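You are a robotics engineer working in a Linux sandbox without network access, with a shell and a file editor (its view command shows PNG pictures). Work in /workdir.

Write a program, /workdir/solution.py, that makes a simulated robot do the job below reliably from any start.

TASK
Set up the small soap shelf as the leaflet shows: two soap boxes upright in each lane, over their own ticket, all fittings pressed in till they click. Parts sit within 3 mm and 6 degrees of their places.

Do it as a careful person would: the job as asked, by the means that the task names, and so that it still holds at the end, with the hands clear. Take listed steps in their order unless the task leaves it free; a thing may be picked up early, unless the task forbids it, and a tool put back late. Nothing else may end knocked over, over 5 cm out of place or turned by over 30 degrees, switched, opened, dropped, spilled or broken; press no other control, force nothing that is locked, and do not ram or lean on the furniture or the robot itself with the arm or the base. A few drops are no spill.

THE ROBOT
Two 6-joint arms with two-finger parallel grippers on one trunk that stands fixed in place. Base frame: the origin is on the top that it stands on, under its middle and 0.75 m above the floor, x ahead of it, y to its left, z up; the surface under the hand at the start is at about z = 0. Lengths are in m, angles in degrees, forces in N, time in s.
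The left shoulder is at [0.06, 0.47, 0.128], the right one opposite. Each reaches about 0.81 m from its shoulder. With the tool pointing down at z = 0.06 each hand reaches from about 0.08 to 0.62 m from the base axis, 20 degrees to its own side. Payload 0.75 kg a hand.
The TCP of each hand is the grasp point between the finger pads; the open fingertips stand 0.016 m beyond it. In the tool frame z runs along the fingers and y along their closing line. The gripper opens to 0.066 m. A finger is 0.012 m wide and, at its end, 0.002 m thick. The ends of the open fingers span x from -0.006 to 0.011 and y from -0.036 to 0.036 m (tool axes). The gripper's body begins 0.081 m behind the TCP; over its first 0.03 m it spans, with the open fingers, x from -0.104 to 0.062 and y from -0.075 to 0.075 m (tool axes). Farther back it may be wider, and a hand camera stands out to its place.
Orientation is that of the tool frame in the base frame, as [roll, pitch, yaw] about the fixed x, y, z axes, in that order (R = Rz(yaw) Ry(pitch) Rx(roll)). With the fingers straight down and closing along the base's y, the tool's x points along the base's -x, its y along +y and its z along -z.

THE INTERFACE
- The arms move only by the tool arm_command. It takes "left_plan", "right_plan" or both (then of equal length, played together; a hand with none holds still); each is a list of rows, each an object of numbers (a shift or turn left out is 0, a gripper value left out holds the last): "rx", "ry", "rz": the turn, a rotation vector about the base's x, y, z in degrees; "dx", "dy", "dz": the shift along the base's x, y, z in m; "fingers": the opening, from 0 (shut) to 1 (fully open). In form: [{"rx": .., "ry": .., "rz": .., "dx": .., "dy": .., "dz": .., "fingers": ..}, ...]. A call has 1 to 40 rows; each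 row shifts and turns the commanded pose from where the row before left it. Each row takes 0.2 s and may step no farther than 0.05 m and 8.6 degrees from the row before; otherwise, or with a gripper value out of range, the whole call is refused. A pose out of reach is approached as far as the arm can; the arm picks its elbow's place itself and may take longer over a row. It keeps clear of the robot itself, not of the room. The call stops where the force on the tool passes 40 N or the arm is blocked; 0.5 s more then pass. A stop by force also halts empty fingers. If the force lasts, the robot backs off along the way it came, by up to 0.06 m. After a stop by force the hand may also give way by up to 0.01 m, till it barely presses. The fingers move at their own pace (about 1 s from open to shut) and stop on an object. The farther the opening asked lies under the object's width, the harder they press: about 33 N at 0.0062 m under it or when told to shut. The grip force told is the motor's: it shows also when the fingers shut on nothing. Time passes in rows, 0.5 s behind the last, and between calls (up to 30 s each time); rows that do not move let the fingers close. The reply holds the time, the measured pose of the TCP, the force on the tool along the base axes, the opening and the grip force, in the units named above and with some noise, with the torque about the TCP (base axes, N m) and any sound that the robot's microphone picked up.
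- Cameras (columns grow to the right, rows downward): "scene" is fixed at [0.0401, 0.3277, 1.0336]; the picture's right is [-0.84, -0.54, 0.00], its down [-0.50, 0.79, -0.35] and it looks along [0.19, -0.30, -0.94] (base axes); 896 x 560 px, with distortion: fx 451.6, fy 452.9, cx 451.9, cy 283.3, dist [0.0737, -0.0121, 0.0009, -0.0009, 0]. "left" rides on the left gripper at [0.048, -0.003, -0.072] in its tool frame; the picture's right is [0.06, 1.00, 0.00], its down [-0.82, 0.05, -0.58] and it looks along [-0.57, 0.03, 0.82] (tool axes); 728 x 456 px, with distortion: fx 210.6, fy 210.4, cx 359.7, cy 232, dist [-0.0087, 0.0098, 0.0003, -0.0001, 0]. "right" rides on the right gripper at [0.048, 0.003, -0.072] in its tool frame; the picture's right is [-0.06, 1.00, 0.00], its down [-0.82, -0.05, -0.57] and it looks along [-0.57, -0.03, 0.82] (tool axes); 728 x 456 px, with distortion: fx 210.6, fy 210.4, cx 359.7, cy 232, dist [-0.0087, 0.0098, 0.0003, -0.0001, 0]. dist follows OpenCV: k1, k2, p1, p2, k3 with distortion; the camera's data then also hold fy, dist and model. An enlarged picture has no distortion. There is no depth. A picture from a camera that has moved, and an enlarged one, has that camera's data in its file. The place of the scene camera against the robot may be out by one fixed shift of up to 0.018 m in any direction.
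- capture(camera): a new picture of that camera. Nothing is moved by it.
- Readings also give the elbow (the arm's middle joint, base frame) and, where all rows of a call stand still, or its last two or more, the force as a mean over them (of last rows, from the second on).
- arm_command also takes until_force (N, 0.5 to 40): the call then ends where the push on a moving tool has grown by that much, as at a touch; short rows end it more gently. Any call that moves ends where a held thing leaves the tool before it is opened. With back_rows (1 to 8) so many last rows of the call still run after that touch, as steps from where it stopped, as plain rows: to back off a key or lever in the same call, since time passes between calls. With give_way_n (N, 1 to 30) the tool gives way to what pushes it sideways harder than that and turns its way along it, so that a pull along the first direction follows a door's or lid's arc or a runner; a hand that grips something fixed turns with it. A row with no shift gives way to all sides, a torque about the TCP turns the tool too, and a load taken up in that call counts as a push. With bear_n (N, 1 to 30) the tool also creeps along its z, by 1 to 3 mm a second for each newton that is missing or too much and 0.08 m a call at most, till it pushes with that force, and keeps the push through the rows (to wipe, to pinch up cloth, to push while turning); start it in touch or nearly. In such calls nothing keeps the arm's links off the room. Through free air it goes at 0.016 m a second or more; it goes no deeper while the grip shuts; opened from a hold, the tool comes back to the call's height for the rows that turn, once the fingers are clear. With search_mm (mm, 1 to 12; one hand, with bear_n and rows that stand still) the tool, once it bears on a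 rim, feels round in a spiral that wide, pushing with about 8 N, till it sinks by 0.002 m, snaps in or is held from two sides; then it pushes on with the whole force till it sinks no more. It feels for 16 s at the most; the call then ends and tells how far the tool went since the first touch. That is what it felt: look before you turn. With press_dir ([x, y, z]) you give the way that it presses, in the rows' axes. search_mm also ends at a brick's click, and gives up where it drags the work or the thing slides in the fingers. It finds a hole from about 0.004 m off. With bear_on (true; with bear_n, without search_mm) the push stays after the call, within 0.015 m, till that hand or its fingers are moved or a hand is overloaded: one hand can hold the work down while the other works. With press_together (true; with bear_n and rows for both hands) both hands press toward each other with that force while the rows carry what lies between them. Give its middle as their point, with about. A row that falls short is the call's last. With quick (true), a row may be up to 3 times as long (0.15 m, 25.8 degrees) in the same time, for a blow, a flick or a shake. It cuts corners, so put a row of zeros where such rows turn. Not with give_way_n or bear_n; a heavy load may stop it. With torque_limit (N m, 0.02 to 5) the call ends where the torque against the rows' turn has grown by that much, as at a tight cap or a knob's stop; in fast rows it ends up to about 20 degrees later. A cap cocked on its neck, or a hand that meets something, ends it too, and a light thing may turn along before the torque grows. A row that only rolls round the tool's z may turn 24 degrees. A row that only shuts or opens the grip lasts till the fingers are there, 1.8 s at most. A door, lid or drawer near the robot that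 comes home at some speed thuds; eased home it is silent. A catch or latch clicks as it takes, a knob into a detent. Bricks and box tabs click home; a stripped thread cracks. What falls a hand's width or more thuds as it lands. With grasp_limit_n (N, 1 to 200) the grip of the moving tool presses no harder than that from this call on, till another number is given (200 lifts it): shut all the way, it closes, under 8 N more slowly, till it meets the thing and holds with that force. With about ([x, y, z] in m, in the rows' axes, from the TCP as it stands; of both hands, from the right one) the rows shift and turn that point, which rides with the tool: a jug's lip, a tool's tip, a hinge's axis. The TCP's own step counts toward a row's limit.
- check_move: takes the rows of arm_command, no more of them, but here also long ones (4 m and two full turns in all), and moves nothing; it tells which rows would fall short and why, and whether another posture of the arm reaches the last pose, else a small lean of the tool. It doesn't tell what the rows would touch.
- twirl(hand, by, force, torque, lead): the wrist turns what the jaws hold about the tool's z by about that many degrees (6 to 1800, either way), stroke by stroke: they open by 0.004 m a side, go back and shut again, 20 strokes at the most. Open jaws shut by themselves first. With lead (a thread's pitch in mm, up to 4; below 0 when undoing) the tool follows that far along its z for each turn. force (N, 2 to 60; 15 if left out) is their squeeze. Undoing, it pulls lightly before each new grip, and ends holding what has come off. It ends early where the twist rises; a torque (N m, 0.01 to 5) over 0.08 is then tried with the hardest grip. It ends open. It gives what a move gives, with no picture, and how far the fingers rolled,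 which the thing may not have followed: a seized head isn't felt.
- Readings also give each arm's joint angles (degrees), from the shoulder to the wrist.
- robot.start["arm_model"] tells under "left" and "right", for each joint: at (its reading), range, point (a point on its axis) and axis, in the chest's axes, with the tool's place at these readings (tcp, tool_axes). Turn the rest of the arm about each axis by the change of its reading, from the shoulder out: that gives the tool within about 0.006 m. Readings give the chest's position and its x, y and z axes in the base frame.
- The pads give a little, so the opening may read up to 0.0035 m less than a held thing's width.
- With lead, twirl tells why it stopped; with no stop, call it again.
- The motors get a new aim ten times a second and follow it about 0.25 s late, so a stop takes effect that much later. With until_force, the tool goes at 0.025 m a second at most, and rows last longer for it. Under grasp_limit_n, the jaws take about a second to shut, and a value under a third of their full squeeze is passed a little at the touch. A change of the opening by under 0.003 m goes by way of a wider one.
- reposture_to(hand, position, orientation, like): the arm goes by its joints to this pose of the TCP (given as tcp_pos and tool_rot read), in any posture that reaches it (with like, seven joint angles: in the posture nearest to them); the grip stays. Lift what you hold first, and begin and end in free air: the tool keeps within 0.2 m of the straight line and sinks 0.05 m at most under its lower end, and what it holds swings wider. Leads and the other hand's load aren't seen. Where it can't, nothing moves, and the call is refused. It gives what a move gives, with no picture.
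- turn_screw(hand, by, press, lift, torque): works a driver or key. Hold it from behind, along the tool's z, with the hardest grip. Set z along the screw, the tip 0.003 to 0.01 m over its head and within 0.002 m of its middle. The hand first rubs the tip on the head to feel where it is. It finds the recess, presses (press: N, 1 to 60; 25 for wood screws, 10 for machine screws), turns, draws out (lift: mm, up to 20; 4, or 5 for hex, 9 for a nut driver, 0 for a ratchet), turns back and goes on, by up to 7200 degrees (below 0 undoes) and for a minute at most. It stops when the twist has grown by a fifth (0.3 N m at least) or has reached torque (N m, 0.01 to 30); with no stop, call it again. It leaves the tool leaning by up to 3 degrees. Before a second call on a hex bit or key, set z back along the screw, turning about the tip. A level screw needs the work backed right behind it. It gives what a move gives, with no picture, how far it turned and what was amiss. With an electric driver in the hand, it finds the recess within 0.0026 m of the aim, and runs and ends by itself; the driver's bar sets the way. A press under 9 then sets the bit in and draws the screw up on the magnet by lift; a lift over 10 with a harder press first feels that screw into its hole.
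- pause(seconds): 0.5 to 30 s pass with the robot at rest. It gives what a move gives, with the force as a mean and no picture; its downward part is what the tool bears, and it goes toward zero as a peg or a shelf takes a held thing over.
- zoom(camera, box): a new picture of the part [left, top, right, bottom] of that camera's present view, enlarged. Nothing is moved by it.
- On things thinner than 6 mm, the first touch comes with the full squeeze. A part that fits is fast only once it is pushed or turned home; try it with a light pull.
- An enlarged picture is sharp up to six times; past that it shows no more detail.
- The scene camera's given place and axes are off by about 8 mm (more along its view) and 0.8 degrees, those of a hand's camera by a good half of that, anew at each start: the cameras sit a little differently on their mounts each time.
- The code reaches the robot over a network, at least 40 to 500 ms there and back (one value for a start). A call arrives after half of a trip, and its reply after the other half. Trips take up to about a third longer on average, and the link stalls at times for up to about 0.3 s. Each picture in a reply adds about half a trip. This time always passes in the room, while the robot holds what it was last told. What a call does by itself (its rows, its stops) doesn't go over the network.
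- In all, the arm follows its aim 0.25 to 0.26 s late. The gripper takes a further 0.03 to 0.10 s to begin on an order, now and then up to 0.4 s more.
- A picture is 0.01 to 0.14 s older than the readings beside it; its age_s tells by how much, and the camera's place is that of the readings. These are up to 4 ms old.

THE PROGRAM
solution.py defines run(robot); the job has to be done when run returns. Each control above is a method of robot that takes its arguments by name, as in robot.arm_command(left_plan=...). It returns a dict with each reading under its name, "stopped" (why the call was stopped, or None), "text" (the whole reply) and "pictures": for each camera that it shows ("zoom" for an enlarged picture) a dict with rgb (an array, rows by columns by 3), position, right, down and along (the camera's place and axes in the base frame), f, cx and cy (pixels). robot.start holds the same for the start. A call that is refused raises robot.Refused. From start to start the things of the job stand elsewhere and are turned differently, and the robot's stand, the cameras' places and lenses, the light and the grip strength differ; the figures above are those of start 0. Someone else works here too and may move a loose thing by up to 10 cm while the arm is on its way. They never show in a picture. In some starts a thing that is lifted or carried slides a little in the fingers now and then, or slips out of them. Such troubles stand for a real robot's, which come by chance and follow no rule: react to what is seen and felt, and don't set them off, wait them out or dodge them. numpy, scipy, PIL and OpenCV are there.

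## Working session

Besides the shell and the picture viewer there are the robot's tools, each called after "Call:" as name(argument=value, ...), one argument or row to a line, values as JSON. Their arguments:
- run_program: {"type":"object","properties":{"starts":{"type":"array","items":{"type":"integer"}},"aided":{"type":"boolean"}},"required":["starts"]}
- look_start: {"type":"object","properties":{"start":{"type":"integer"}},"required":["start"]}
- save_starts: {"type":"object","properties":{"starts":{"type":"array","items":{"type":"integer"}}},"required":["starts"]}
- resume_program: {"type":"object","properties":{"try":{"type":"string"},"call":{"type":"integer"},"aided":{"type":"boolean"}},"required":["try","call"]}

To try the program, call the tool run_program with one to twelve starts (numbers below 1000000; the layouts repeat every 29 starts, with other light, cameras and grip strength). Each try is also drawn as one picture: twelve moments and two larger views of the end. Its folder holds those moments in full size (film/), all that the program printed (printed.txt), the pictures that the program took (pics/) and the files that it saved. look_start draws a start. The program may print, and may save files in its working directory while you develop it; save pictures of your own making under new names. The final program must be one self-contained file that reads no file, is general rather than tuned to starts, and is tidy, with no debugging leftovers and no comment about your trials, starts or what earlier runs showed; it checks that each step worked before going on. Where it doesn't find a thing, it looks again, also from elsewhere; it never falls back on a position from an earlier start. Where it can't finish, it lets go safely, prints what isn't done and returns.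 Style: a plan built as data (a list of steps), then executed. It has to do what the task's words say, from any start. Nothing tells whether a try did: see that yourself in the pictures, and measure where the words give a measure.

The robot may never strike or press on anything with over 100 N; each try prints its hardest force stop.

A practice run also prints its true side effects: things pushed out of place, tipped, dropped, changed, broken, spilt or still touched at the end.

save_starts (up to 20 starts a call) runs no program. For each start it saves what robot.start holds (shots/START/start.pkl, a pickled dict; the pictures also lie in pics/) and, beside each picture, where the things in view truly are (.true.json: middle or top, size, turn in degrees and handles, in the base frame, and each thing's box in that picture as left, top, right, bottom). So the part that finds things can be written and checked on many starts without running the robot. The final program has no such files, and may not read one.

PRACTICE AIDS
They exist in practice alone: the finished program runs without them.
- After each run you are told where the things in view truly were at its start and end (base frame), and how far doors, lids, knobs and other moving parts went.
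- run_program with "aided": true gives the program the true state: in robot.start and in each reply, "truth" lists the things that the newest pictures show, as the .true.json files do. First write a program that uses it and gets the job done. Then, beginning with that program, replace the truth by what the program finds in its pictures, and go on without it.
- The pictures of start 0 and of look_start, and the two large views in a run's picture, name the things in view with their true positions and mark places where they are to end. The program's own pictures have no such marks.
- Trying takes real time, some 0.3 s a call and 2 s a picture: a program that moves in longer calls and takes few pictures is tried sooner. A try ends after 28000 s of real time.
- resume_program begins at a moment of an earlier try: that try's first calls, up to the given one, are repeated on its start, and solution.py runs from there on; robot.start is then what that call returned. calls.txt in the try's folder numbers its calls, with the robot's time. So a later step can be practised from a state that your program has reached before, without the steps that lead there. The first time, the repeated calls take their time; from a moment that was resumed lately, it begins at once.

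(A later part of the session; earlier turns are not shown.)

```bash
cd /workdir; cat src/e_base.py src/f_find.py src/g_world.py
```

```text
# ---------------------------------------------------------------- the base, and calibration by it

def locate_base(view, guess, reach, slots=SLOTS, hiders=()):
    """Fit the base in one picture, starting from a guess that may be off by reach."""
    traces = base_traces(slots)
    if reach > 4 * MM:
        guess = slide_to_edges([view], traces, guess, hiders, reach, min(reach * 4, 8 * DEG),
                               max(reach / 12, 1.5 * MM))
    reaches = (8, 6, 4, 3, 2, 1.2, 0.8) if reach > 15 * MM else (3, 2, 1.2, 0.8)
    eye = apply(inverse(guess), view.pose[:3, 3])
    return fit_edges(view, traces, guess, spread(reach / 2, reach * 2, about=eye), hiders, reaches)


def search_base(views):
    """The empty base's pose, by matching its pattern to the pictures as seen from above."""
    cell = 4 * MM
    grid = np.stack(np.meshgrid(np.arange(-0.12, 0.76, cell), np.arange(-0.6, 0.6, cell), [DECK * MM],
                                indexing="ij"), -1)[:, :, 0]
    u, v = np.abs(np.mgrid[-47:48, -47:48] * cell / MM)
    pattern = np.float32((u < 164) & (v < 94)) - 2 * ((u < 152) & (v < 82))
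    u, v = np.mgrid[-47:48, -47:48] * cell / MM
    for middle_u, middle_v, wide, long in SLOTS:
        pattern[(abs(u - middle_u) < wide / 2) & (abs(v - middle_v) < long / 2)] = 1.5
    pattern = np.float32(pattern - pattern.sum() / np.count_nonzero(pattern) * (pattern != 0))
    turned = {yaw: cv2.warpAffine(pattern, cv2.getRotationMatrix2D((47, 47), yaw, 1), (95, 95))
              for yaw in range(0, 360, 5)}
    matches = []
    for view in views:
        pixels = view.project(grid)
        level = sample(view.map("bright"), pixels)
        seen = view.sees(pixels) & (np.linalg.norm(grid - view.pose[:3, 3], axis=-1) < 0.5)
        around = cv2.blur(level * seen, (15, 15)) / (cv2.blur(np.float32(seen), (15, 15)) + 1e-3)
        relief = np.float32(np.clip((level - around) * 4, -1, 1) * seen)
        scores = {yaw: cv2.filter2D(relief, -1, kernel) for yaw, kernel in turned.items()}
        yaw = max(scores, key=lambda angle: scores[angle].max())
        x, y, _ = grid.reshape(-1, 3)[scores[yaw].argmax()]
        matches.append((scores[yaw].max(), view, flat(x, y, yaw * DEG)))
    fits = [locate_base(view, guess @ flat(0, 0, turn), 24 * MM)
            for _, view, guess in sorted(matches, key=lambda m: -m[0])[:3] for turn in (0, np.pi)]
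    best = max(fits, key=lambda fit: fit.count * fit.support ** 3)
    if best.support < 0.7:
        raise Trouble("the base is not to be seen")
    return flat(*best.pose[:2, 3], yaw_of(best.pose))


def calibrate(arms, base, sightings):
    """Set the arms' joint offsets and camera mounts so that all sightings of the base agree.

    A sighting is a picture, the base's pose in its camera and a weight. Returns the base's pose."""
    scale = np.r_[np.tile([3 * DEG] * 6 + [3 * MM] * 3 + [0.5 * DEG] * 3, 2), 0.1, 0.1, 0.5]

    def misses(values):
        values = values * scale
        for arm, own in zip(arms, values[:24].reshape(2, 12)):
            arm.offsets, arm.mount = own[:6], arm.given_mount @ from_twist(own[6:])
        placed = base @ flat(*values[24:])
        return np.array([weight @ to_twist(inverse(
            view.arm.forward(view.read + view.arm.offsets) @ view.arm.mount @ seen) @ placed)
            for view, seen, weight in sightings]), placed

    def residuals(values):
        miss = misses(values)[0]
        return np.r_[(miss / (1 + (miss ** 2).sum(1, keepdims=True) / 30) ** 0.25).ravel(), values]

    return misses(least_squares(residuals, np.zeros(27), max_nfev=25).x)[1]


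def sighting(view, fit):
    eye = apply(inverse(fit.pose), view.pose[:3, 3])
    doubt = (np.linalg.inv(fit.weight / 4 + spread(0.1, 1.0))
             + np.linalg.inv(spread(0.7 * MM, 0.15 * DEG, about=eye)))
    return view, inverse(view.pose) @ fit.pose, np.linalg.cholesky(np.linalg.inv(doubt)).T
# ---------------------------------------------------------------- finding loose parts

def nearest_views(views, point, count=8):
    """The pictures that show a point from nearest."""
    near = sorted((view for view in views if view.sees(view.project(point))),
                  key=lambda view: np.linalg.norm(view.pose[:3, 3] - point))
    return [view for view in near[:count] if np.linalg.norm(view.pose[:3, 3] - point) < 0.55]


def blobs(view, colour, fixed, things):
    """Patches of a colour that nothing known explains, each with how promising it is."""
    unknown = ~grown(view.paint([thing.body for thing in things] + fixed * (colour == "white")), 3)
    patch = cv2.morphologyEx(np.uint8(view.mask(colour) & unknown), cv2.MORPH_CLOSE, np.ones((3, 3)))
    count, labels, stats, centres = cv2.connectedComponentsWithStats(patch)
    for k in np.flatnonzero(stats[1:, 4] > 25) + 1:
        at = view.ground(centres[k], 0.02)
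        far = np.linalg.norm(at - view.pose[:3, 3])
        pixel = far / view.focal[0] * view.rays(centres[k]).dot(view.rays(centres[k])) ** -0.75
        free = all(shape.distance(apply(inverse(placed), at + (0, 0, 0.01))) > 0 for shape, placed in fixed)
        if free and far < 0.5 and 1e-4 < stats[k, 4] * pixel ** 2 < 0.012:
            blob = labels == k
            round_it = view.mask("table")[grown(blob, 5) & ~grown(blob, 2)].mean()
            if round_it > 0.15:
                yield round_it - 2 * far, view, blob, centres[k]


def guesses(view, blob, centre, kinds, count=4):
    """The things whose silhouettes fit a blob best."""
    x, y, wide, high = cv2.boundingRect(np.uint8(blob))
    half = int(0.9 * max(wide, high)) + 6
    corner, scale = np.int32(centre) - half, 32 / half
    window = np.array([[scale, 0, 0], [0, scale, 0]]) - np.c_[np.zeros((2, 2)), (corner - 0.5) * scale + 0.5]
    own, table = (cv2.warpAffine(np.float32(m), window, (64, 64)) for m in (blob, view.mask("table")))
    found = []
    for kind in kinds:
        for rest in kind.rests:
            middle = apply(rest, kind.shape.middle)
            at = view.ground(centre, middle[2])
            options = []
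            for yaw in np.arange(0, 180 if kind.two_faced and rest is kind.rests[0] else 360, 12) * DEG:
                placed = flat(*at[:2], yaw) @ pose(middle * (-1, -1, 0)) @ rest
                shade = np.float32(view.paint([(kind.shape, placed)], corner, (64, 64), scale))
                hit, miss = (cv2.matchTemplate(np.pad(m, 10), shade, cv2.TM_CCORR) for m in (own, table))
                overlap = hit / (own.sum() + 0.7 * miss + 0.3 * (shade.sum() - hit))
                row, column = np.unravel_index(overlap.argmax(), overlap.shape)
                moved = view.ground(centre + (np.array([column, row]) - 10) / scale, middle[2]) - at
                options.append((overlap.max(), Thing(kind, shifted(placed, moved))))
            values = np.array([value for value, _ in options])
            peaks = (values >= np.roll(values, 1)) & (values >= np.roll(values, -1))
            found += [(value + 0.08 * (rest is kind.rests[0]), thing)
                      for (value, thing), peak in zip(options, peaks) if peak and value > 0.45]
    return [thing for _, thing in sorted(found, key=lambda item: -item[0])[:count]]


def agreement(views, thing, others, unseen=0.0):
    """How well the pictures bear a thing out, from 0 to 1; near to unseen where others hide it."""
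    near = [other.body for other in others if np.linalg.norm(other.middle - thing.middle) < 0.2]
    scores, weights = [], []
    for view in views:
        pixels = view.project(apply(thing.pose, thing.kind.shape.corners))
        low, high = np.clip(np.int32([pixels.min(0) - 12, pixels.max(0) + 12]), 0, view.size)
        if (high - low).min() < 4:
            continue
        window = np.s_[low[1]:high[1], low[0]:high[0]]
        far = np.linalg.norm(thing.middle - view.pose[:3, 3])
        shown = ~view.blind[window] & ~grown(view.paint(near, low, high - low), 1)
        shade = view.paint([thing.body], low, high - low) > 0
        step = int(np.clip(MM * view.focal[0] / far, 1, 3))
        inside, ring = shade & shown, grown(shade, 4 * step) & ~grown(shade, step) & shown
        if inside.sum() > 20 and ring.any():
            own, table = view.mask(thing.kind.colour)[window], view.mask("table")[window]
            hit, miss = own[inside].mean(), table[inside].mean()
            scores.append(hit / (0.3 + 0.7 * (hit + miss)) * (1 - 0.8 * own[ring].mean()))
            weights.append(inside.sum() / shade.sum() / far)
    return (np.dot(scores, weights) + 0.5 * unseen) / (sum(weights) + 0.5)


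def best_guess(views, patch, kinds, things):
    """The thing that explains a blob best in all the pictures, and its score."""
    best = (0.0, None)
    for thing in guesses(*patch, kinds):
        near = nearest_views(views, thing.middle)
        if agreement(near, thing, things) > 0.2:
            for reach, turn, step in ((21, 12, 3), (9, 3, 1.5)):
                thing.pose = slide_to_edges(near, thing.kind.traces, thing.pose, (),
                                            reach * MM, turn * DEG, step * MM)
            score = agreement(near, thing, things) + 0.03 * thing.upright
            best = max(best, (score, thing), key=lambda item: item[0])
    return best


def wanting(things):
    return [kind for kind in KINDS if sum(thing.kind is kind for thing in things) < kind.count]


def find_things(views, fixed, others, least=0.65):
    """The parts that the pictures show besides the others, each with its score."""
    found, doubtful = {}, {}

    def keep(thing, score):
        if all(gap(thing.body, body) > -5 * MM for body in fixed + [t.body for t in [*others, *found]]):
            found[thing] = score

    for colour in dict.fromkeys(kind.colour for kind in KINDS):
        patches = [patch for view in views for patch in blobs(view, colour, fixed, others)]
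        tried = np.zeros((0, 3))
        for _, view, blob, centre in sorted(patches, key=lambda patch: -patch[0]):
            things, at = [*others, *found], view.ground(centre, 0.02)
            if (grown(view.paint([thing.body for thing in things]), 3)[blob].mean() > 0.5
                    or (np.linalg.norm(tried - at, axis=1) < 0.05).sum() > 3):
                continue
            score, thing = best_guess(views, (view, blob, centre),
                                      [kind for kind in KINDS if kind.colour == colour], things)
            if score > 0.86:
                keep(thing, score)
            else:
                tried = np.vstack([tried, at])
                if score > least:
                    doubtful[thing] = score
    for thing in sorted(doubtful, key=doubtful.get, reverse=True):
        things = [*others, *found]
        if thing.kind in wanting(things) and agreement(nearest_views(views, thing.middle), thing, things) > least:
            keep(thing, doubtful[thing])
    return found
# ---------------------------------------------------------------- what stands on the table

CELL = 5 * MM
CELL_X, CELL_Y = np.arange(-0.06, 0.86, CELL), np.arange(-0.7, 0.86, CELL)
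CELLS = np.stack(np.meshgrid(CELL_X, CELL_Y, [0.0], indexing="ij"), -1)[:, :, 0]
STAND = Shape(
    [prism(arc((0, 0), 55, 0, 315, 8), (0, 60), 2), block((-200, 32), both(32), (0, 600))]
    + [solid for y in both(SHOULDER[1] / MM) for solid in (
        prism(arc((SHOULDER[0] / MM, y), 108, 22.5, 337.5, 8), (0, 22), 2),
        prism(arc((SHOULDER[0] / MM, y), 66, 22.5, 337.5, 8), (0, 160), 2))], spacing=12 * MM)


def room(back, left, foot, span):
    """The two walls, and the leaflet that leans back from its foot (mm)."""
    return Shape([block((back, back + 100), (-900, left), (0, 700)),
                  block((-300, back), (left, left + 100), (0, 700)),
                  prism([(foot, 0), (foot + 140, 265), (back, 265), (back, 0)], span, 1)], spacing=12 * MM)


def table_counts(views, points):
    """In how many pictures the table shows at each point, or behind it."""
    counts = np.zeros(points.shape[:-1], int)
    for view in views:
        pixels = view.project(points)
        near = np.linalg.norm(points - view.pose[:3, 3], axis=-1) < 0.7
        counts += near & view.sees(pixels) & pick_pixels(~grown(~view.mask("table"), 1), pixels)
    return counts


def bare_cells(views):
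    return cv2.morphologyEx(np.uint8(table_counts(views, CELLS) > 0), cv2.MORPH_OPEN, np.ones((3, 3))) > 0


class World:
    """The room, the base and the parts, as far as they are known."""

    def __init__(self):
        self.room = room(630, 585, 440, (-300, 350))        # the space that is safe until it is seen
        self.base, self.things = None, []
        self.clutter = np.zeros((0, 3))

    @property
    def fixed(self):
        base = [] if self.base is None else [(BASE, self.base)]
        return [(self.room, np.eye(4)), (STAND, np.eye(4))] + base

    @property
    def loose(self):
        return [thing for thing in self.things if not thing.fitted]

    def near(self, point, besides=None, reach=0.2):
        return [thing for thing in self.things
                if thing is not besides and np.linalg.norm(thing.middle - point) < reach]

    def add(self, thing):
        """Take in a part that is found late, and so was taken for clutter."""
        self.things.append(thing)
        self.clutter = self.clutter[thing.kind.shape.distance(apply(inverse(thing.pose), self.clutter)) > 0.03]

    def having(self, things):
        other = copy.copy(self)
        other.things = things
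        return other

    def at_turn_of(self, kind):
        """The last step for a kind of part, and the world as it will be by then."""
        index = max(k for k, step in enumerate(PLAN) if step.kind is kind)
        left = [thing for thing in self.loose if any(step.kind is thing.kind for step in PLAN[index:])]
        return PLAN[index], self.having(
            left + [Thing(step.kind, self.base @ step.seat, True) for step in PLAN[:index]])

    def measure_room(self, views):
        """The walls and the leaflet stand where the bare table ends."""
        bare = bare_cells(views)
        left = np.median(np.where(bare, CELL_Y, 0).max(1)[(CELL_X > 0.25) & (CELL_X < 0.6)])
        ends = np.where(bare, CELL_X[:, None], 0).max(0)
        within = (CELL_Y > -0.45) & (CELL_Y < left - 0.05)
        back = np.percentile(ends[within], 75)
        short = np.r_[0, within & (ends < back - 0.1), 0]
        runs = np.flatnonzero(np.diff(short)).reshape(-1, 2)
        first, last = max(runs, key=lambda run: run[1] - run[0], default=(0, 1))
        self.room = room(back / MM, left / MM, np.percentile(ends[first:last], 70) / MM,
                         CELL_Y[[first, last]] / MM)

    def measure_clutter(self, views):
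        """Whatever else hides the table stands as high as no view of the table passes."""
        bodies = self.fixed + [thing.body for thing in self.things]
        hidden = np.zeros(CELLS.shape[:2], int)
        for view in views:
            pixels = view.project(CELLS)
            hidden += view.sees(pixels) & ~pick_pixels(grown(view.paint(bodies), 3), pixels)
        spots = CELLS[cv2.morphologyEx(np.uint8((hidden > 1) & ~bare_cells(views)), cv2.MORPH_OPEN,
                                       np.ones((2, 2))) > 0]
        for shape, placed in bodies:
            spots = spots[shape.distance(apply(inverse(placed), spots + (0, 0, CELL))) > 0.02]
        columns = spots[:, None] + np.arange(0, 0.15, CELL)[:, None] * (0, 0, 1)
        self.clutter = columns[np.cumsum(table_counts(views, columns), 1) == 0]

    def clearance(self, body, ignore=None, table=True):
        """How much room a placed shape has beyond the margin that each neighbour calls for."""
        shape, placed = body
        margins = zip(self.fixed, (10 * MM, 8 * MM, 1 * MM))
        margins = [*margins, *((thing.body, (1 if thing.fitted else 4) * MM)
                               for thing in self.things if thing is not ignore)]
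        least = min(gap(body, other) - margin for other, margin in margins)
        if table:
            least = min(least, apply(placed, shape.corners)[:, 2].min() - 2 * MM)
        near = self.clutter[(np.abs(self.clutter - placed[:3, 3]) < 0.2).all(1)]
        return min(least, shape.nearest(apply(inverse(placed), near), 0.03) - 6 * MM)

    def arm_clearance(self, arm, q, opening, ignore=None, held=None):
        """The same for an arm, whose gripper must also keep off its links.

        With held, the part that is ignored is in the hand, at that pose in the tool's frame."""
        tool, (elbow, corner) = arm.forward(q), arm.elbow(q)
        wrist = tool[:3, 3] - tool[:3, 2] * HAND
        links = np.vstack([np.linspace(arm.shoulder, elbow, 10),
                           np.linspace(elbow, wrist + unit(elbow - wrist) * 0.105, 8)])
        hand = gripper(opening)
        bodies = [(hand, tool)] + ([] if held is None else [(ignore.kind.shape, tool @ held)])
        return min(*(self.clearance(body, ignore) for body in bodies),
                   self.room.nearest(np.r_[links, [corner]], 0.1) - 0.045,
                   hand.nearest(apply(inverse(tool), links), 0.1) - 0.025)
```

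```bash
cd /workdir; cat src/h_plan.py
```

```text
# ---------------------------------------------------------------- choosing how to move a part

CARRY = 0.12                # height of the fingertips, and of what they hold, on the way
TILTS = np.r_[-90:-20:10, -20:20:5, 20:91:10]
ASIDE = np.array([(0, 0)] + [spot for far in (8, 16, 28, 42) for spot in arc((0, 0), far, 0, 315, 8)]) * MM


@dataclass(frozen=True, eq=False)
class Hold:
    grip: Grip
    tool: np.ndarray        # the tool's pose in the part's frame
    cost: float = 0.0
    leeway: float = 0.0     # how much of the margins it may use up


@dataclass
class Move:
    arm: Arm
    thing: Thing
    hold: Hold
    take: list              # the tool's poses from above the part down to it
    opening: float          # of the fingers on that way
    way: list               # the part's poses from above its goal down to it
    step: Step = None       # what it completes; none for a stop on the table


@functools.lru_cache(None)
def holds(kind):
    """All the ways to hold a part with nothing but the pads touching it."""
    found = []
    for grip, sign, tilt in itertools.product(kind.grips, (1, -1), TILTS):
        closing = np.eye(3)[grip.axis] * sign
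        axes = np.c_[np.cross(closing, (0, 0, -1)), closing, (0, 0, -1)] @ rot_y(tilt * DEG)
        tool = pose(np.array(grip.tips) * MM - axes @ TIPS, axes)
        if gap((gripper(grip.width + 4), tool), (kind.shape, np.eye(4))) > 0.9 * MM:
            found.append(Hold(grip, tool, grip.cost))
    return found


def way_down(kind, placed):
    """The poses of a part on its way down to the table."""
    top = np.ptp(apply(placed, kind.shape.corners)[:, 2])
    return [raised(placed, height) for height in (max(top - 8 * MM, 40 * MM), 20 * MM, 8 * MM, 0)]


def rise(kind, placed, hold):
    """How far the fingers must rise from a hold to be well above the part."""
    top = apply(placed, kind.shape.corners)[:, 2].max()
    return max(top + 18 * MM - apply(placed @ hold.tool, TIPS)[2], 45 * MM)


def rising(kind, placed, hold):
    return [raised(placed, height) for height in (rise(kind, placed, hold), 20 * MM, 0)]


def strain(arm, tool):
    """How awkward a pose is for an arm; infinite out of reach."""
    slant = math.degrees(math.acos(min(-tool[2, 2], 1)))
    if slant > 62:
        return np.inf
    q = arm.backward(tool)
    spare = arm.spare(q) / DEG
    if spare < 1.5:
        return np.inf
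    return (slant / 32) ** 2 + max(1 - spare / 14, 0) ** 2 * 2 + (q[5] / np.pi) ** 2 * 0.3


def within_reach(arm, placed, tool):
    """A part's pose, leant towards the shoulder if the arm that holds it needs that."""
    across = np.cross((0, 0, 1), unit((arm.shoulder - placed[:3, 3]) * (1, 1, 0)))
    for lean in (0, 4, 8, 12):
        leant = pose(placed[:3, 3], cv2.Rodrigues(across * lean * DEG)[0] @ placed[:3, :3])
        if arm.backward(leant @ tool)[2] > LOWEST[2] + 12 * DEG:
            break
    return leant


def squeeze(world, arm, tools, opening, ignore, leeway):
    """How cramped some poses are; infinite where one of them touches."""
    least = 8 * MM
    for tool in tools:
        least = min(least, world.arm_clearance(arm, arm.backward(tool), opening, ignore))
        if least < -leeway:
            return np.inf
    return (1 - least / (8 * MM)) ** 2 * 2


def climb(world, arm, tool, opening, thing=None, held=None):
    """Postures from a pose up to carrying height, as steep as reach and room allow; none if it is shut in."""
    lowest = apply(tool, TIPS)[2] if held is None else apply(tool @ held, thing.kind.shape.corners)[:, 2].min()
    path, height = [arm.backward(tool)], max(CARRY - lowest, 0)
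    needed = min(world.arm_clearance(arm, path[0], opening, thing, held), 0) - 0.1 * MM
    count = int(np.ceil(height / (25 * MM)))
    for _ in range(count):
        for aside in ASIDE:
            higher = shifted(tool, (*aside, height / count))
            q = arm.backward(higher)
            if arm.spare(q) > DEG and world.arm_clearance(arm, q, opening, thing, held) > needed:
                break
        else:
            return None
        path, tool = path + [q], higher
    return path


class Option:
    """A hold at one end of a move. Whether it has room is worked out only when asked."""

    def __init__(self, world, arm, thing, hold, way, opening, extra=0.0):
        self.world, self.arm, self.thing, self.hold = world, arm, thing, hold
        self.way, self.opening = way, opening
        self.strain = strain(arm, way[-1] @ hold.tool)
        if self.strain < np.inf:
            entry = within_reach(arm, way[0], hold.tool)
            self.way = [entry, *way[1:]]
            self.strain = max(self.strain, strain(arm, entry @ hold.tool), strain(arm, way[1] @ hold.tool))
            self.strain += hold.cost / 2 + extra

    def cost(self):
        tools = [stop @ self.hold.tool for stop in self.way[::-1]]
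        cost = self.strain + squeeze(self.world, self.arm, tools, self.opening, self.thing, self.hold.leeway)
        free = cost < np.inf and climb(self.world, self.arm, tools[-1], self.opening, self.thing,
                                       inverse(self.hold.tool))
        return cost if free else np.inf


def take_options(world, arms, thing, placed):
    """Ways to take a part; where they are poor, also with the fingers leaning, which tip it a little."""
    options = []
    for leans in ((0,), (-8, 8), (-16, 16)):
        for arm, hold, lean in itertools.product(arms, holds(thing.kind), leans):
            grip = hold.grip
            tips, axis = np.array(grip.tips) * MM, np.cross(placed[2, :3], np.eye(3)[grip.axis])
            tipped = placed @ pose(tips) @ from_twist(np.r_[0, 0, 0, axis * lean * DEG]) @ pose(-tips)
            opening = grip.opening + 2 * round((thing.kind.height - grip.tips[2]) * abs(lean) * DEG)
            if (tipped @ hold.tool)[2, 2] < -0.4 and opening <= FULL_OPENING:
                options.append(Option(world, arm, thing, hold, rising(thing.kind, tipped, hold), opening,
                                      abs(lean) / 6))
        options = [option for option in options if option.strain < np.inf]
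        if cheapest([[option] for option in options], 2.5)[1]:
            break
    return options


def seat_options(world, arms, thing, step, choice):
    turns = [np.eye(4)] + [flat(0, 0, np.pi)] * thing.kind.two_faced
    options = (Option(world, arm, thing, hold, [world.base @ step.seat @ stop @ turn for stop in step.way],
                      step.release or hold.grip.opening)
               for arm in arms for hold in choice for turn in turns)
    return [option for option in options if option.strain < np.inf]


def pairs(takes, puts):
    """The moves that use one arm and one hold at both ends."""
    by_hold = {}
    for put in puts:
        by_hold.setdefault((put.arm, put.hold), []).append(put)
    return [(take, put) for take in takes for put in by_hold.get((take.arm, take.hold), ())]


def cheapest(chains, limit=np.inf):
    """The chain of options that costs least, with its cost."""
    best = (limit, None)
    for bound, chain in sorted(((sum(o.strain for o in chain), chain) for chain in chains),
                               key=lambda item: item[0]):
        if bound >= best[0]:
            break
        for option in chain:
            bound += option.cost - option.strain
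            if bound >= best[0]:
                break
        else:
            best = (bound, chain)
    return best


def free_places(world, thing):
    """Where on the table a thing could stand, each with how crowded it is there."""
    spots = np.array(list(itertools.product(np.arange(0.14, 0.6, 0.04), np.arange(-0.38, 0.4, 0.04), [0])))
    room = np.full(len(spots), 0.09)
    for shape, placed in world.fixed + [other.body for other in world.things if other is not thing]:
        room = np.minimum(room, shape.distance(apply(inverse(placed), spots + (0, 0, CELL))))
    return [(flat(x, y, yaw * DEG), (0.09 - free) * 20)
            for (x, y, _), free in zip(spots, room) if free > 0.03 for yaw in range(0, 360, 30)]


def relay(world, later, arms, thing, step, limit, keep_off=None):
    """The cheapest move to a stop on the table from which a part can later go to its place."""
    def best_of(options, count):
        chosen = []
        for option in sorted(options, key=lambda option: option.strain):
            if len(chosen) < count and option.strain < limit and option.cost < limit:
                chosen.append(option)
        return chosen

    takes = best_of(take_options(world, arms, thing, thing.pose), 14)
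    puts = [put for arm in arms for put in best_of(seat_options(later, [arm], thing, step, holds(thing.kind)), 5)]
    ranked = []
    for placed, crowding in free_places(world, thing) if takes and puts else ():
        if keep_off is None or np.linalg.norm(placed[:3, 3] - keep_off) > 0.17:
            first = min(take.cost + strain(take.arm, placed @ take.hold.tool) for take in takes)
            if first < limit:
                second = min(put.cost + strain(put.arm, placed @ put.hold.tool) for put in puts)
                ranked.append((crowding + first + second, crowding, placed))
    best = (limit, None)
    for rank, (bound, crowding, placed) in enumerate(sorted(ranked, key=lambda item: item[0])[:600]):
        if bound >= best[0] - 0.3 or (best[1] and rank > 60):
            break
        if world.clearance((thing.kind.shape, raised(placed, MM)), thing, table=False) < 12 * MM:
            continue
        down = way_down(thing.kind, placed)
        first, chain = cheapest(pairs(takes, [
            Option(world, take.arm, thing, take.hold, down, take.hold.grip.opening, crowding)
            for take in takes]), best[0])
        if chain:
            second, rest = cheapest(pairs([
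                Option(later, put.arm, thing, put.hold, rising(thing.kind, placed, put.hold), put.hold.grip.opening)
                for put in puts], puts), best[0] - first)
            if rest:
                best = (first + second, as_move(*chain))
    return best


def as_move(take, put, step=None):
    return Move(take.arm, take.thing, take.hold, [stop @ take.hold.tool for stop in take.way],
                take.opening, put.way, step)


def easiest_take(world, arms, thing):
    return cheapest([option] for option in take_options(world, arms, thing, thing.pose))[0]


def fetching(world, arms, thing, limit, keep_off=None):
    """A move that brings a part to where it is easy to take when its turn comes."""
    step, later = world.at_turn_of(thing.kind)
    return relay(world, later, arms, thing, step, limit, keep_off)[1]


def early_move(world, arms):
    """A move for a part that the shelf would hem in before its turn, if there is one."""
    for thing in world.loose:
        then = easiest_take(world.at_turn_of(thing.kind)[1], arms, thing)
        if then > 4 and then > easiest_take(world, arms, thing) + 2:
            move = fetching(world, arms, thing, 20)
            if move:
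                return move


def next_move(world, arms, step):
    """The best move towards a step: straight to its place, to a stop on the table, or making room."""
    parts = [thing for thing in world.loose if thing.kind is step.kind]
    for thing in world.loose:
        if gap(thing.body, (step.kind.shape, world.base @ step.seat)) < 0 and thing.kind is step.kind:
            parts = [thing]
    cost, chain = cheapest([pair for thing in parts for pair in pairs(
        take_options(world, arms, thing, thing.pose), seat_options(world, arms, thing, step, holds(step.kind)))])
    move = chain and as_move(*chain, step)
    for thing in parts:
        if cost > 4:
            longer, first = relay(world, world, arms, thing, step, min(cost - 2, 20))
            if first:
                cost, move = longer + 2, first
    for thing in parts:
        for other in sorted(world.loose, key=lambda other: np.linalg.norm(other.middle - thing.middle))[1:5]:
            if not move and easiest_take(
                    world.having([t for t in world.things if t is not other]), arms, thing) < np.inf:
                move = fetching(world, arms, other, 20, thing.middle)
    if not move:
        raise Trouble(f"no {step.kind.name} can be brought to its place")
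    return move


def ways_on(world, load, step):
    """The way for a part that is in the hand already: to a step's place, or else to the table."""
    arm, thing = load.arm, load.thing
    hold = Hold(load.grip, inverse(load.pose), leeway=1.5 * MM)
    if step:
        _, chain = cheapest([option] for option in seat_options(world, [arm], thing, step, [hold]))
        if chain:
            return chain[0].way, step
    options = [Option(world, arm, thing, hold, way_down(thing.kind, placed @ rest), load.grip.opening,
                      crowding + 9 * (rest is not thing.kind.rests[0]))
               for placed, crowding in free_places(world, thing) for rest in thing.kind.rests
               if world.clearance((thing.kind.shape, raised(placed @ rest, MM)), thing, table=False) > 12 * MM]
    _, chain = cheapest([option] for option in options)
    if not chain:
        raise Trouble(f"there is no room to set the {thing.kind.name} down")
    return chain[0].way, None


def route(world, arm, start, goal, opening, thing=None, held=None):
    """Postures that lead from one to another clear of everything, as directly as can be."""
    def room(path):
        least = 0.02
        for a, b in zip(path, path[1:]):
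            for q in np.linspace(a, b, int(np.abs((b - a) * (2, 2, 2, 1, 1, 0.5)).max() / (6 * DEG)) + 2)[1:-1]:
                least = min(least, world.arm_clearance(arm, q, opening, thing, held))
        return least

    def drawn_in(q):
        return np.r_[q[0], PARKED[1:5], q[5]]

    middle = (start + goal) / 2
    paths = [[start, goal], [start, arm.backward(raised(arm.forward(middle), 0.04)), goal],
             [start, middle - (12 * DEG, 0, 0, 0, 0, 0), goal],
             [start, drawn_in(middle), goal], [start, drawn_in(start), drawn_in(goal), goal]]
    rooms = []
    for path in paths:
        rooms.append(room(path) if min(map(arm.spare, path[1:-1]), default=1) > 0 else -1)
        if rooms[-1] > 8 * MM:
            break
    if max(rooms) < -4 * MM:
        raise Trouble(f"no free way for the {arm.side} arm")
    return paths[int(np.argmax(rooms))][1:]


def vantages(world, arm, target, count, besides=()):
    """Some postures, unlike each other and those besides, from which the camera sees a point."""
    found = []
    for yaw, tilt, lean, side, far in itertools.product(
            range(0, 360, 24), (-30, -15, 0, 20), (-15, 0, 15), (-0.6, 0, 0.6), (0.24, 0.3)):
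        axes = pointing_down(yaw * DEG, tilt * DEG, lean * DEG)
        tool = pose(target - axes @ apply(arm.mount, unit(np.array([side, -0.55, 1])) * far), axes)
        if tool[2, 3] > CARRY + 0.03 and arm.spare(q := arm.backward(tool)) > 5 * DEG:
            found.append(q)
    chosen = []
    while found and len(chosen) < count:
        others = np.array([*besides, *chosen] or [PARKED])
        unlike = np.linalg.norm((np.array(found)[:, None] - others) * (2, 2, 2, 2, 2, 0.6), axis=2).min(1)
        q = found.pop(int(unlike.argmax()))
        if world.arm_clearance(arm, q, FULL_OPENING) > 15 * MM:
            chosen.append(q)
    return sorted(chosen, key=lambda q: q[5])
```

```bash
cd /workdir; cat src/i_job.py; cat dev/whole.py dev/devtools.py dev/build.py dev/ed.py
```

```text
# ---------------------------------------------------------------- the work

# Postures from which each hand looks over its half of the table: waist, radius, tilt and roll.
SWEEP = [(75, 0.38, 5, 0), (42, 0.42, 15, 0), (20, 0.41, 18, 0), (0, 0.40, 20, 0), (14, 0.45, 0, -90),
         (5, 0.38, 5, -90), (8, 0.28, 0, -90), (15, 0.36, 10, 0), (45, 0.31, 0, 0), (88, 0.31, 0, 0),
         (90, 0.32, 0, 165), (55, 0.33, 0, 165), (15, 0.35, 0, 165)]


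@dataclass
class Load:
    arm: Arm
    thing: Thing
    grip: Grip
    pose: np.ndarray        # of the part in the tool's frame
    tries: int = 0          # how often it has been offered to its place


class Job:
    def __init__(self, robot):
        self.arms = [Arm(robot, side) for side in ("left", "right")]
        for arm in self.arms:
            arm.gains = white_balance(robot.start["pictures"][arm.side]["rgb"])
        self.world = World()
        self.busy = self.arms[0]    # the arm that worked last
        self.focus = None           # where to look after some trouble
        self.load = None
        self.retreat = None         # in a tight place: the pose to go back to, and how wide to open
        self.done = []

    # getting about

    def travel(self, arm, tool, opening=None):
        """Rise, cross over and come down to a pose; the other arm makes room first."""
        for other in self.arms:
            if other is not arm:
                self.park(other)
        self.cross(arm, tool, opening)

    def cross(self, arm, tool, opening=None):
        load = self.load if self.load and self.load.arm is arm else None
        hand = (round(max(arm.opening, opening or 0)), *((load.thing, load.pose) if load else ()))
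        up, down = (climb(self.world, arm, end, *hand) for end in (arm.tool, tool))
        if not (up and down):
            raise Trouble(f"no room for the {arm.side} arm above its work")
        arm.go(up[1:] + route(self.world, arm, up[-1], down[-1], *hand) + down[-2::-1], opening)

    def park(self, arm):
        if np.abs(arm.read - PARKED).max() > 8 * DEG:
            self.cross(arm, arm.forward(PARKED + arm.offsets))

    # looking

    def sweep(self):
        views = []
        for arm in self.arms:
            self.park(arm)
        for arm in self.arms:
            for waist, radius, tilt, roll in SWEEP:
                facing = rot_z(arm.sign * waist * DEG)
                arm.go([arm.posture(pose(arm.shoulder * (1, 1, 0) + facing @ (radius, 0, 0.23),
                                         facing @ rot_y(-tilt * DEG) @ pointing_down(arm.sign * roll * DEG)))],
                       FULL_OPENING)
                views.append(arm.look())
            arm.go([PARKED])
        return views

    def survey(self):
        """Find the base, calibrate both arms by it, then measure all that stands on the table."""
        world, sightings = self.world, []
        for arm in self.arms:
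            arm.go([PARKED])
        views = self.sweep()
        world.base = search_base(views)

        def sight(view):
            view.arm.locate(view)
            if (np.linalg.norm(view.pose[:3, 3] - world.base[:3, 3]) < 0.42
                    and len(outline_in(view, base_traces(SLOTS), world.base, ())[0]) > 300):
                known = sum(seen[0].arm is view.arm for seen in sightings)
                fit = locate_base(view, world.base, (36 if known < 4 else 20) * MM)
                if fit.support > 0.7:
                    sightings.append(sighting(view, fit))
                    world.base = calibrate(self.arms, world.base, sightings)

        for view in sorted(views, key=lambda view: np.linalg.norm(view.pose[:3, 3] - world.base[:3, 3])):
            sight(view)
        for arm in self.arms:
            had = [view.read + arm.offsets for view, *_ in sightings if view.arm is arm]
            for q in vantages(world, arm, world.base[:3, 3], 6, had):
                self.travel(arm, arm.forward(q))
                views.append(arm.look())
                sight(views[-1])
            if sum(view.arm is arm for view, *_ in sightings) < 4:
                raise Trouble(f"the {arm.side} hand does not see the base well enough")
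        for view in views:
            view.arm.locate(view)
        world.measure_room(views)
        world.things = list(find_things(views, world.fixed, []))
        world.measure_clutter(views)
        self.focus = world.base[:3, 3]

    def take_in(self, views):
        """Forget the loose things that these pictures show to be gone, and add the new ones."""
        world = self.world

        def borne_out(thing, unseen):
            others = [other for other in world.things if other is not thing]
            return agreement(nearest_views(views, thing.middle), thing, others, unseen)

        world.things = [thing for thing in world.things if thing.fitted or borne_out(thing, 1.0) > 0.6]
        for new in find_things(views, world.fixed, world.things):
            alike = [thing for thing in world.things if thing.kind is new.kind]
            world.add(new)
            if len(alike) >= new.kind.count:
                world.things.remove(min((thing for thing in alike + [new] if not thing.fitted),
                                        key=lambda thing: borne_out(thing, 0.7)))
        DEV.world(self, views)

    def look_at(self, arm, point, count, views):
        had = [view.read + arm.offsets for view in views if view.arm is arm]
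        for q in vantages(self.world, arm, point * (1, 1, 0), count, had):
            self.travel(arm, arm.forward(q), FULL_OPENING)
            views.append(arm.look())

    def look_around(self, point):
        """Take in what stands round a point, and look farther while a part is missing."""
        views = []
        for arms, count in (([self.busy], 4), (self.arms, 5), ([], 0)):
            for arm in arms:
                self.look_at(arm, point, count, views)
            if not arms:
                views += self.sweep()
            self.take_in(views)
            if not wanting(self.world.things):
                return

    def refit(self, view, thing):
        """Fit a thing that rests on something, near where it is thought to be."""
        traces, hiders = thing.kind.traces, self.world.near(thing.middle, thing)
        guess = thing.pose
        for reach, turn, step in ((21, 12, 3), (6, 3, 1.5)):
            guess = slide_to_edges([view], traces, guess, hiders, reach * MM, turn * DEG, step * MM)
        prior = spread(np.array((8, 8, 0.6)) * MM, np.array((0.7, 0.7, 8)) * DEG, guess[:3, :3])
        return fit_edges(view, traces, guess, prior, hiders)

    def measure_load(self, view):
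        """See how the part sits between the fingers: as it was gripped, unless it clearly has slid."""
        load = self.load
        hiders = self.world.near(view.tool[:3, 3], load.thing, 0.3)

        def fit_from(held, slide, turn):
            prior = spread(np.array((slide, 0.7, slide)) * MM, np.array((1.5, turn, 1.5)) * DEG, held[:3, :3],
                           apply(inverse(held), TIPS))
            return fit_edges(view, load.thing.kind.traces, view.tool @ held, prior, hiders)

        def merit(fit):
            return fit.count * (1.7 - 0.7 / max(fit.support, 0.01))

        fit = fit_from(load.pose, 0.9, 2)
        if fit.support < 0.85:
            slid = max((fit_from(pose(TIPS + (x * MM, 0, z * MM), rot_y(turn * DEG)) @ pose(-TIPS) @ load.pose, 4, 8)
                        for x, z, turn in itertools.product((0, -6, 6), (0, 7), (0, -10, 10))), key=merit)
            if merit(slid) > merit(fit) + 0.25 * slid.count:
                fit = slid
        DEV.held(view, load, fit)
        if fit.support < 0.45:
            raise Trouble(f"the {load.thing.kind.name} does not sit in the fingers as it should")
        load.pose = inverse(view.tool) @ fit.pose
        load.thing.pose = fit.pose

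    def measure_base(self, view):
        """The base's pose as this picture has it."""
        empty = [step.place[:2] + step.slot for step in PLAN if step.slot and step not in self.done]
        hiders = self.world.near(self.world.base[:3, 3], reach=0.25)
        eye = apply(inverse(self.world.base), view.pose[:3, 3])
        fit = fit_edges(view, base_traces(empty), self.world.base, spread(0.8 * MM, 0.3 * DEG, about=eye), hiders)
        DEV.base(view, self, empty, hiders, fit)
        return fit.pose if fit.support > 0.5 and fit.count > 30 else self.world.base

    # handling

    def follow(self, arm, tool, within=2.2 * MM):
        """Move carefully to a pose near things, and make sure that nothing was in the way."""
        for _ in range(4):
            arm.go(arm.line(tool), pace=0.015)
            DEV.moved(arm, tool)
            miss = apply(arm.tool, TIPS) - apply(tool, TIPS)
            if np.linalg.norm(miss[:2]) < within and abs(miss[2]) < within + 0.8 * MM:
                return
        if np.linalg.norm(miss) > 5 * MM:
            raise Trouble("something is in the way of the hand")

    def pick(self, move):
        arm, thing, grip = move.arm, move.thing, move.hold.grip
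        self.busy, self.focus = arm, thing.middle
        self.travel(arm, move.take[0], FULL_OPENING)
        view = arm.look()
        fit = self.refit(view, thing)
        DEV.seen(view, self, thing, fit)
        shift, turn = apart(thing.pose, fit.pose)
        if fit.support < 0.55 or shift > 12 * MM or turn > 12 * DEG:
            self.world.things.remove(thing)
            raise Trouble(f"the {thing.kind.name} is not where it was")
        change, thing.pose = fit.pose @ inverse(thing.pose), fit.pose
        hover, tool = change @ move.take[0], change @ move.take[-1]
        arm.go(arm.line(hover), move.opening, pace=0.02)
        self.retreat = hover, move.opening
        for height, within in ((24, 3), (9, 2.5), (0, 1.8)):
            self.follow(arm, raised(tool, height * MM), within * MM)
        arm.set_fingers(0)
        DEV.gripped(arm, grip)
        if not grip.fits(arm.opening):
            raise Trouble(f"the fingers did not close on the {thing.kind.name}")
        held = inverse(arm.tool) @ tool @ inverse(move.hold.tool)
        held[1, 3] -= apply(held, np.array(grip.tips) * MM)[1]
        self.load = Load(arm, thing, grip, held)
        self.back_off(arm)

    def back_off(self, arm):
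        """Leave a tight place the way that the hand came in."""
        if self.retreat:
            (tool, _), self.retreat = self.retreat, None
            first = shifted(arm.tool, (tool[:3, 3] - arm.tool[:3, 3]) * (0, 0, 0.45))
            arm.go(arm.line(first, tool), pace=0.012)

    def put(self, way, step):
        """Set the load down along a way: on the shelf, or without a step on the table."""
        load = self.load
        arm, thing = load.arm, load.thing
        load.tries += 1
        self.travel(arm, way[0] @ inverse(load.pose))
        view, planned = arm.look(), load.pose
        self.measure_load(view)
        shift, turn = apart(planned @ pose(thing.kind.shape.middle), load.pose @ pose(thing.kind.shape.middle))
        if shift > 5 * MM or turn > 5 * DEG:
            raise Trouble(f"the {thing.kind.name} has slid in the fingers")
        change = self.measure_base(view) @ inverse(self.world.base) if step else np.eye(4)
        tools = [change @ stop @ inverse(load.pose) for stop in way]
        opening = step and step.release or load.grip.opening
        self.retreat = tools[0], opening
        for tool in tools[1:-1]:
            self.follow(arm, tool, (1.3 if step else 3) * MM)
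        if step and step.slot:
            self.press(arm, tools[-1])
        else:
            self.lower(arm, tools[-1])
        arm.set_fingers(opening)
        self.load, self.retreat, thing.pose, self.focus = None, None, way[-1], way[-1][:3, 3]
        hold = Hold(load.grip, inverse(load.pose))
        up = thing.pose[:3, 2] if step else np.array([0, 0, 1.0])
        entry = within_reach(arm, shifted(thing.pose, up * rise(thing.kind, thing.pose, hold)), hold.tool)
        arm.go(arm.line(shifted(arm.tool, up * 20 * MM), entry @ hold.tool), pace=0.012)
        if step:
            self.confirm(arm, thing, step)

    def lower(self, arm, tool):
        """Bring a part down until it stands."""
        arm.go(arm.line(raised(tool, -MM)), pace=0.008, touching=True)
        DEV.moved(arm, tool)
        for _ in range(3):
            height = arm.tool[2, 3]
            arm.push(2.2)
            DEV.moved(arm, tool)
            if height - MM < arm.tool[2, 3] < tool[2, 3] + 2.5 * MM:
                break
        if apart(arm.tool, tool)[0] > 5 * MM:
            raise Trouble(f"the {self.load.thing.kind.name} does not come down as it should")
        arm.relax(1.0)
        DEV.moved(arm, tool)

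    def press(self, arm, tool):
        """Push a fitting home until it clicks."""
        name, arm.clicks = self.load.thing.kind.name, []
        arm.go(arm.line(tool), pace=0.008, touching=True)
        DEV.moved(arm, tool)
        miss = apply(arm.tool, TIPS) - apply(tool, TIPS)
        if miss[2] > 6 * MM and np.linalg.norm(miss[:2]) > 2.2 * MM and not arm.clicked:
            raise Trouble(f"the {name} has met the rim of its slot")
        for _ in range(7):
            if arm.clicked or arm.force[2] > 25:
                break
            arm.push(4.5)
            DEV.moved(arm, tool)
        if not arm.clicked:
            raise Trouble(f"the {name} does not click")
        arm.relax(2.5)
        DEV.moved(arm, tool)

    def confirm(self, arm, thing, step):
        """A fitting must not have popped out again; a box must be seen to stand in its place."""
        thing.pose = self.world.base @ step.seat
        if step.slot and not arm.clicked:
            raise Trouble(f"the {thing.kind.name} has popped out again")
        if not step.slot:
            arm.set_fingers(FULL_OPENING)
            view, others = arm.look(), self.world.near(thing.middle, thing)
            seen = max(agreement([view], Thing(thing.kind, thing.pose @ flat(0, back * MM)), others)
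                       for back in (0, 3, 6))
            DEV.check(view, self, thing, seen)
            if seen < 0.55:
                raise Trouble(f"the {thing.kind.name} does not stand in its place")
        thing.fitted = True
        self.done.append(step)

    def get_clear(self):
        """Stop pushing, notice a lost load, and leave any tight place."""
        arm = self.busy
        arm.relax()
        if self.load and not self.load.grip.fits(arm.opening):
            self.world.things.remove(self.load.thing)
            self.load, self.focus = None, apply(arm.tool, TIPS)
        if not self.load:
            arm.set_fingers(self.retreat[1] if self.retreat else FULL_OPENING)
        self.back_off(arm)

    def recover(self):
        self.get_clear()
        if not self.load:
            self.look_around(self.focus)

    def advance(self, step):
        """Make one move towards a step."""
        load = self.load
        if load:
            goes_on = load.thing.kind is step.kind and load.tries < 4
            self.put(*ways_on(self.world, load, step if goes_on else None))
        else:
            move = step is PLAN[0] and early_move(self.world, self.arms)
            move = move or next_move(self.world, self.arms, step)
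            DEV.move(self, step, move)
            self.pick(move)
            self.put(move.way, move.step)

    def carry_out(self, step):
        troubles, shaken = 0, False
        for _ in range(20):
            try:
                if shaken:
                    self.recover()
                shaken = False
                self.advance(step)
            except Trouble as trouble:
                print(f"At {step}: {trouble}.")
                DEV.trouble(self, trouble)
                troubles, shaken = troubles + 1, True
            if step in self.done:
                return
            if troubles > 9:
                break
        raise Trouble(f"{step} could not be placed")

    def inspect(self):
        """Look the shelf over; a step whose part is not seen in its place is not done."""
        views = []
        self.look_at(self.busy, self.world.base[:3, 3], 3, views)
        for step in PLAN:
            *others, part = sorted(self.world.things, key=lambda thing: -np.linalg.norm(
                (self.world.base @ step.seat - thing.pose)[:3, 3]))
            DEV.log('  inspect', step, round(agreement(views, part, others, 1.0), 2))
            if agreement(views, part, others, 1.0) < 0.4:
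                self.done.remove(step)

    def let_go(self):
        """Set down what is still held, and bring both hands clear."""
        for _ in range(3):
            try:
                self.get_clear()
                if self.load:
                    self.put(*ways_on(self.world, self.load, None))
                for arm in self.arms:
                    self.park(arm)
                return
            except Trouble as trouble:
                print(f"While letting go: {trouble}.")


def run(robot):
    job = Job(robot)
    try:
        job.survey()
        for step in PLAN:
            job.carry_out(step)
        job.inspect()
    except (Trouble, robot.Refused) as trouble:
        print(f"Giving up: {trouble}.")
    job.let_go()
    for step in PLAN:
        if step not in job.done:
            print(f"Not done: {step}.")
    print(f"{len(job.done)} of {len(PLAN)} parts are in place.")
import sys; sys.path.insert(0,'/workdir/dev')
from devtools import *
def run(robot):
    init=Job.__init__
    def spy(s,r): init(s,r); DEV.job=s
    Job.__init__=spy
    core.run(Counted(robot)); print('cpu',round(time.process_time()))
from load import *
import core,time
KIND={k.name:k for k in KINDS}
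def tw(a,b): return to_twist(inverse(a)@b)/[MM,MM,MM,DEG,DEG,DEG]
def f1(a): return '['+' '.join('%.1f'%x for x in a)+']'
def slant(T): return round(np.degrees(np.arccos(min(1,-T[2,2]))))
class Dev:
    job=None; n=0; f=None; frame=np.eye(4); truth=None; tbase=None
    def true(s,thing,p):
        if not s.truth: return ''
        T=s.truth['things'] if isinstance(s.truth,dict) else s.truth
        for t in T:
            if 'base' in t['name']: s.tbase=flat(*t['centre'][:2],t['yaw']*DEG)
        if s.tbase is None: return ''
        p=s.tbase@inverse(s.job.world.base)@p; m=apply(p,thing.kind.shape.middle)
        T=[t for t in T if thing.kind.name.split()[-1] in t['name']]
        if not T: return ' | no truth'
        t=min(T,key=lambda t:np.linalg.norm(m-t['centre']))
        if np.linalg.norm(m-t['centre'])>.04: return ' | far'
        return f" | true-mine {f1((t['centre']-m)@p[:3,:3]/MM)} yaw {((t['yaw']-yaw_of(p)/DEG+90)%(180 if thing.kind.two_faced else 360)-90):.1f} tilt {t['tilt']} vs {np.degrees(np.arccos(min(1,p[2,2]))):.1f}"
    def log(s,*a):
        if s.f is None: s.f=open('log.txt','w')
        print(*a,file=s.f,flush=True)
    def save(s,tag,img): cv2.imwrite(f'v{s.n:02d}{tag}.jpg',img[:,:,::-1])
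    def move(s,job,step,m):
        s.n+=1; s.job=job; s.frame=job.world.base
        s.log(f'#{s.n} call {s.calls()} t={m.arm.reply["t"]:.0f} {step} {m.arm.side} {"final" if m.step else "RELAY to "+f1(m.way[-1][:3,3]/MM)} from {f1(m.thing.middle/MM)} tips {m.hold.grip.tips} slant {slant(m.thing.pose@m.hold.tool)}/{slant(m.way[-1]@m.hold.tool)}')
        s.dump(job)
        for t in job.world.things: t.logged=1
    def calls(s): return getattr(s.job.arms[0].robot,'n','?')
    def dump(s,job):
        w=job.world
        pickle.dump(dict(base=w.base,arms=[(a.offsets,a.mount,a.gains,a.aim) for a in job.arms],things=[(t.kind.name,t.pose,t.fitted) for t in w.things],room=[x.corners for x in w.room.solids],clutter=w.clutter.astype('f4'),done=[PLAN.index(d) for d in job.done]),open(f'state{s.calls()}.pkl','wb'))
    def seen(s,view,job,thing,fit):
        s.log(f'  seen {fit.support:.2f} {fit.count} {f1(tw(thing.pose,fit.pose))}'+s.true(thing,fit.pose)); s.save('a',draw(view,thing.kind.traces,fit.pose,job.world.near(thing.middle,thing)))
    def held(s,view,load,fit):
        pickle.dump(dict(side=load.arm.side,kind=load.thing.kind.name,pose=load.pose,tool=view.tool,cam=view.pose,opening=view.opening,gains=load.arm.gains,truth=s.truth,base=s.job.world.base,grip=(load.grip.axis,load.grip.tips),rgb=cv2.imencode('.png',np.uint8(np.clip(view.rgb,0,255)))[1],focal=view.focal,centre=view.centre,empty=np.packbits(view.empty)),open(f'held{s.calls()}.pkl','wb'))
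        s.log(f'  held {fit.support:.2f} {fit.count} {f1(tw(view.tool@load.pose,fit.pose))} open {load.arm.opening:.1f}'+s.true(load.thing,fit.pose)); s.img=draw(view,load.thing.kind.traces,fit.pose); s.save('b',s.img)
    def base(s,view,job,empty,hiders,fit):
        at=np.eye(4); at[:3,3]=apply(inverse(job.world.base),view.tool[:3,3])*(1,1,0)
        s.log(f'  base {fit.support:.2f} {fit.count} {f1(tw(job.world.base@at,fit.pose@at))}'); s.save('b',draw(view,base_traces(empty),fit.pose,hiders,img=s.img,col=(255,0,255)))
    def moved(s,arm,tool,heard=''):
        R=s.frame[:3,:3]; s.log(f'    at {f1((apply(arm.tool,TIPS)-apply(tool,TIPS))@R/MM)} {f1(turn_between(tool,arm.tool)@R/DEG)} F {f1(arm.force@R)} {heard.strip()}')
    def world(s,job,views):
        s.log('  world: wanting',[k.name for k in wanting(job.world.things)],[(t.kind.name,f1(t.middle/MM),'up' if t.upright else 'LYING') for t in job.world.things if not t.fitted and getattr(t,'logged',0)==0 or not t.upright])
        for t in job.world.things: t.logged=1
    def trouble(s,job,t):
        s.log(f'  TROUBLE at call {s.calls()}: {t}; open {job.busy.opening:.1f} tips {f1(apply(job.busy.tool,TIPS)/MM)}')
        if getattr(s,'stop',0): raise SystemExit
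    def gripped(s,arm,grip): s.log(f'  gripped {arm.opening:.1f} of {grip.width} F {arm.reply[arm.side+"_grip_force"]}')
    def check(s,view,job,thing,seen):
        s.log(f'  check {seen:.2f}'+s.true(thing,thing.pose)); s.save('c',draw(view,thing.kind.traces,thing.pose,job.world.near(thing.middle,thing)))
DEV=core.DEV=Dev()
class Counted:
    def __init__(s,robot,n=0): s.r=robot; s.n=n; s.start=robot.start; s.Refused=robot.Refused; s.rec=open('rec.pkl','wb')
    def __getattr__(s,k):
        def call(**kw):
            s.n+=1; t0=time.time(); r=getattr(s.r,k)(**kw)
            pickle.dump((s.n,k,kw,{a:b for a,b in r.items() if a not in('pictures','text')},[(a.aim,) for a in DEV.job.arms] if DEV.job else 0,time.time()-t0),s.rec); s.rec.flush()
            if r.get('truth'): DEV.truth=r['truth']
            if 'heard' in r['text'] or r['stopped']: DEV.log('    >> call',s.n,k,(r['stopped'] or '')[:90],r['text'].partition('heard')[2].strip().split('\n')[0])
            return r
        return call
def restore(robot,path,n):
    d=pickle.load(open(path,'rb')); robot.start.setdefault('pictures',{})
    for side in('left','right'): robot.start['pictures'].setdefault(side,{'rgb':np.zeros((4,4,3),'u1')})
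    job=Job(Counted(robot,n)); w=job.world; w.base=d['base']
    for a,c in zip(job.arms,d['arms']):
        a.offsets,a.mount,a.gains=c[:3]
        if len(c)>3: a.aim=c[3]
    w.things=[Thing(KIND[k],p,f) for k,p,f in d['things']]; w.room=Shape([Solid(c/MM) for c in d['room']],12*MM); w.clutter=d['clutter']; job.focus=w.base[:3,3]; job.done=[PLAN[i] for i in d['done']]
    DEV.job=job
    return job
import glob,re
head=open('/workdir/src/0_head.txt').read()
src=head+'\n\n'.join(open(f).read() for f in sorted(glob.glob('/workdir/src/[a-z]_*.py')))
src=''.join(l for l in src.splitlines(True) if not l.strip().startswith('DEV.'))
assert 'DEV' not in src
compile(src,'solution.py','exec'); open('/workdir/final.py','w').write(src)
print(len(src.splitlines()),'lines; longest',max(map(len,src.splitlines())))
def sub(f,a,b):
    f='/workdir/'+f; s=open(f).read(); assert s.count(a)==1,(f,a,s.count(a)); open(f,'w').write(s.replace(a,b))
def cut(f,a,b,new):
    f='/workdir/'+f; s=open(f).read(); assert s.count(a)==1,(a,s.count(a)); i=s.index(a); j=s.index(b,i+1) if b else len(s); open(f,'w').write(s[:i]+new+s[j:])
```

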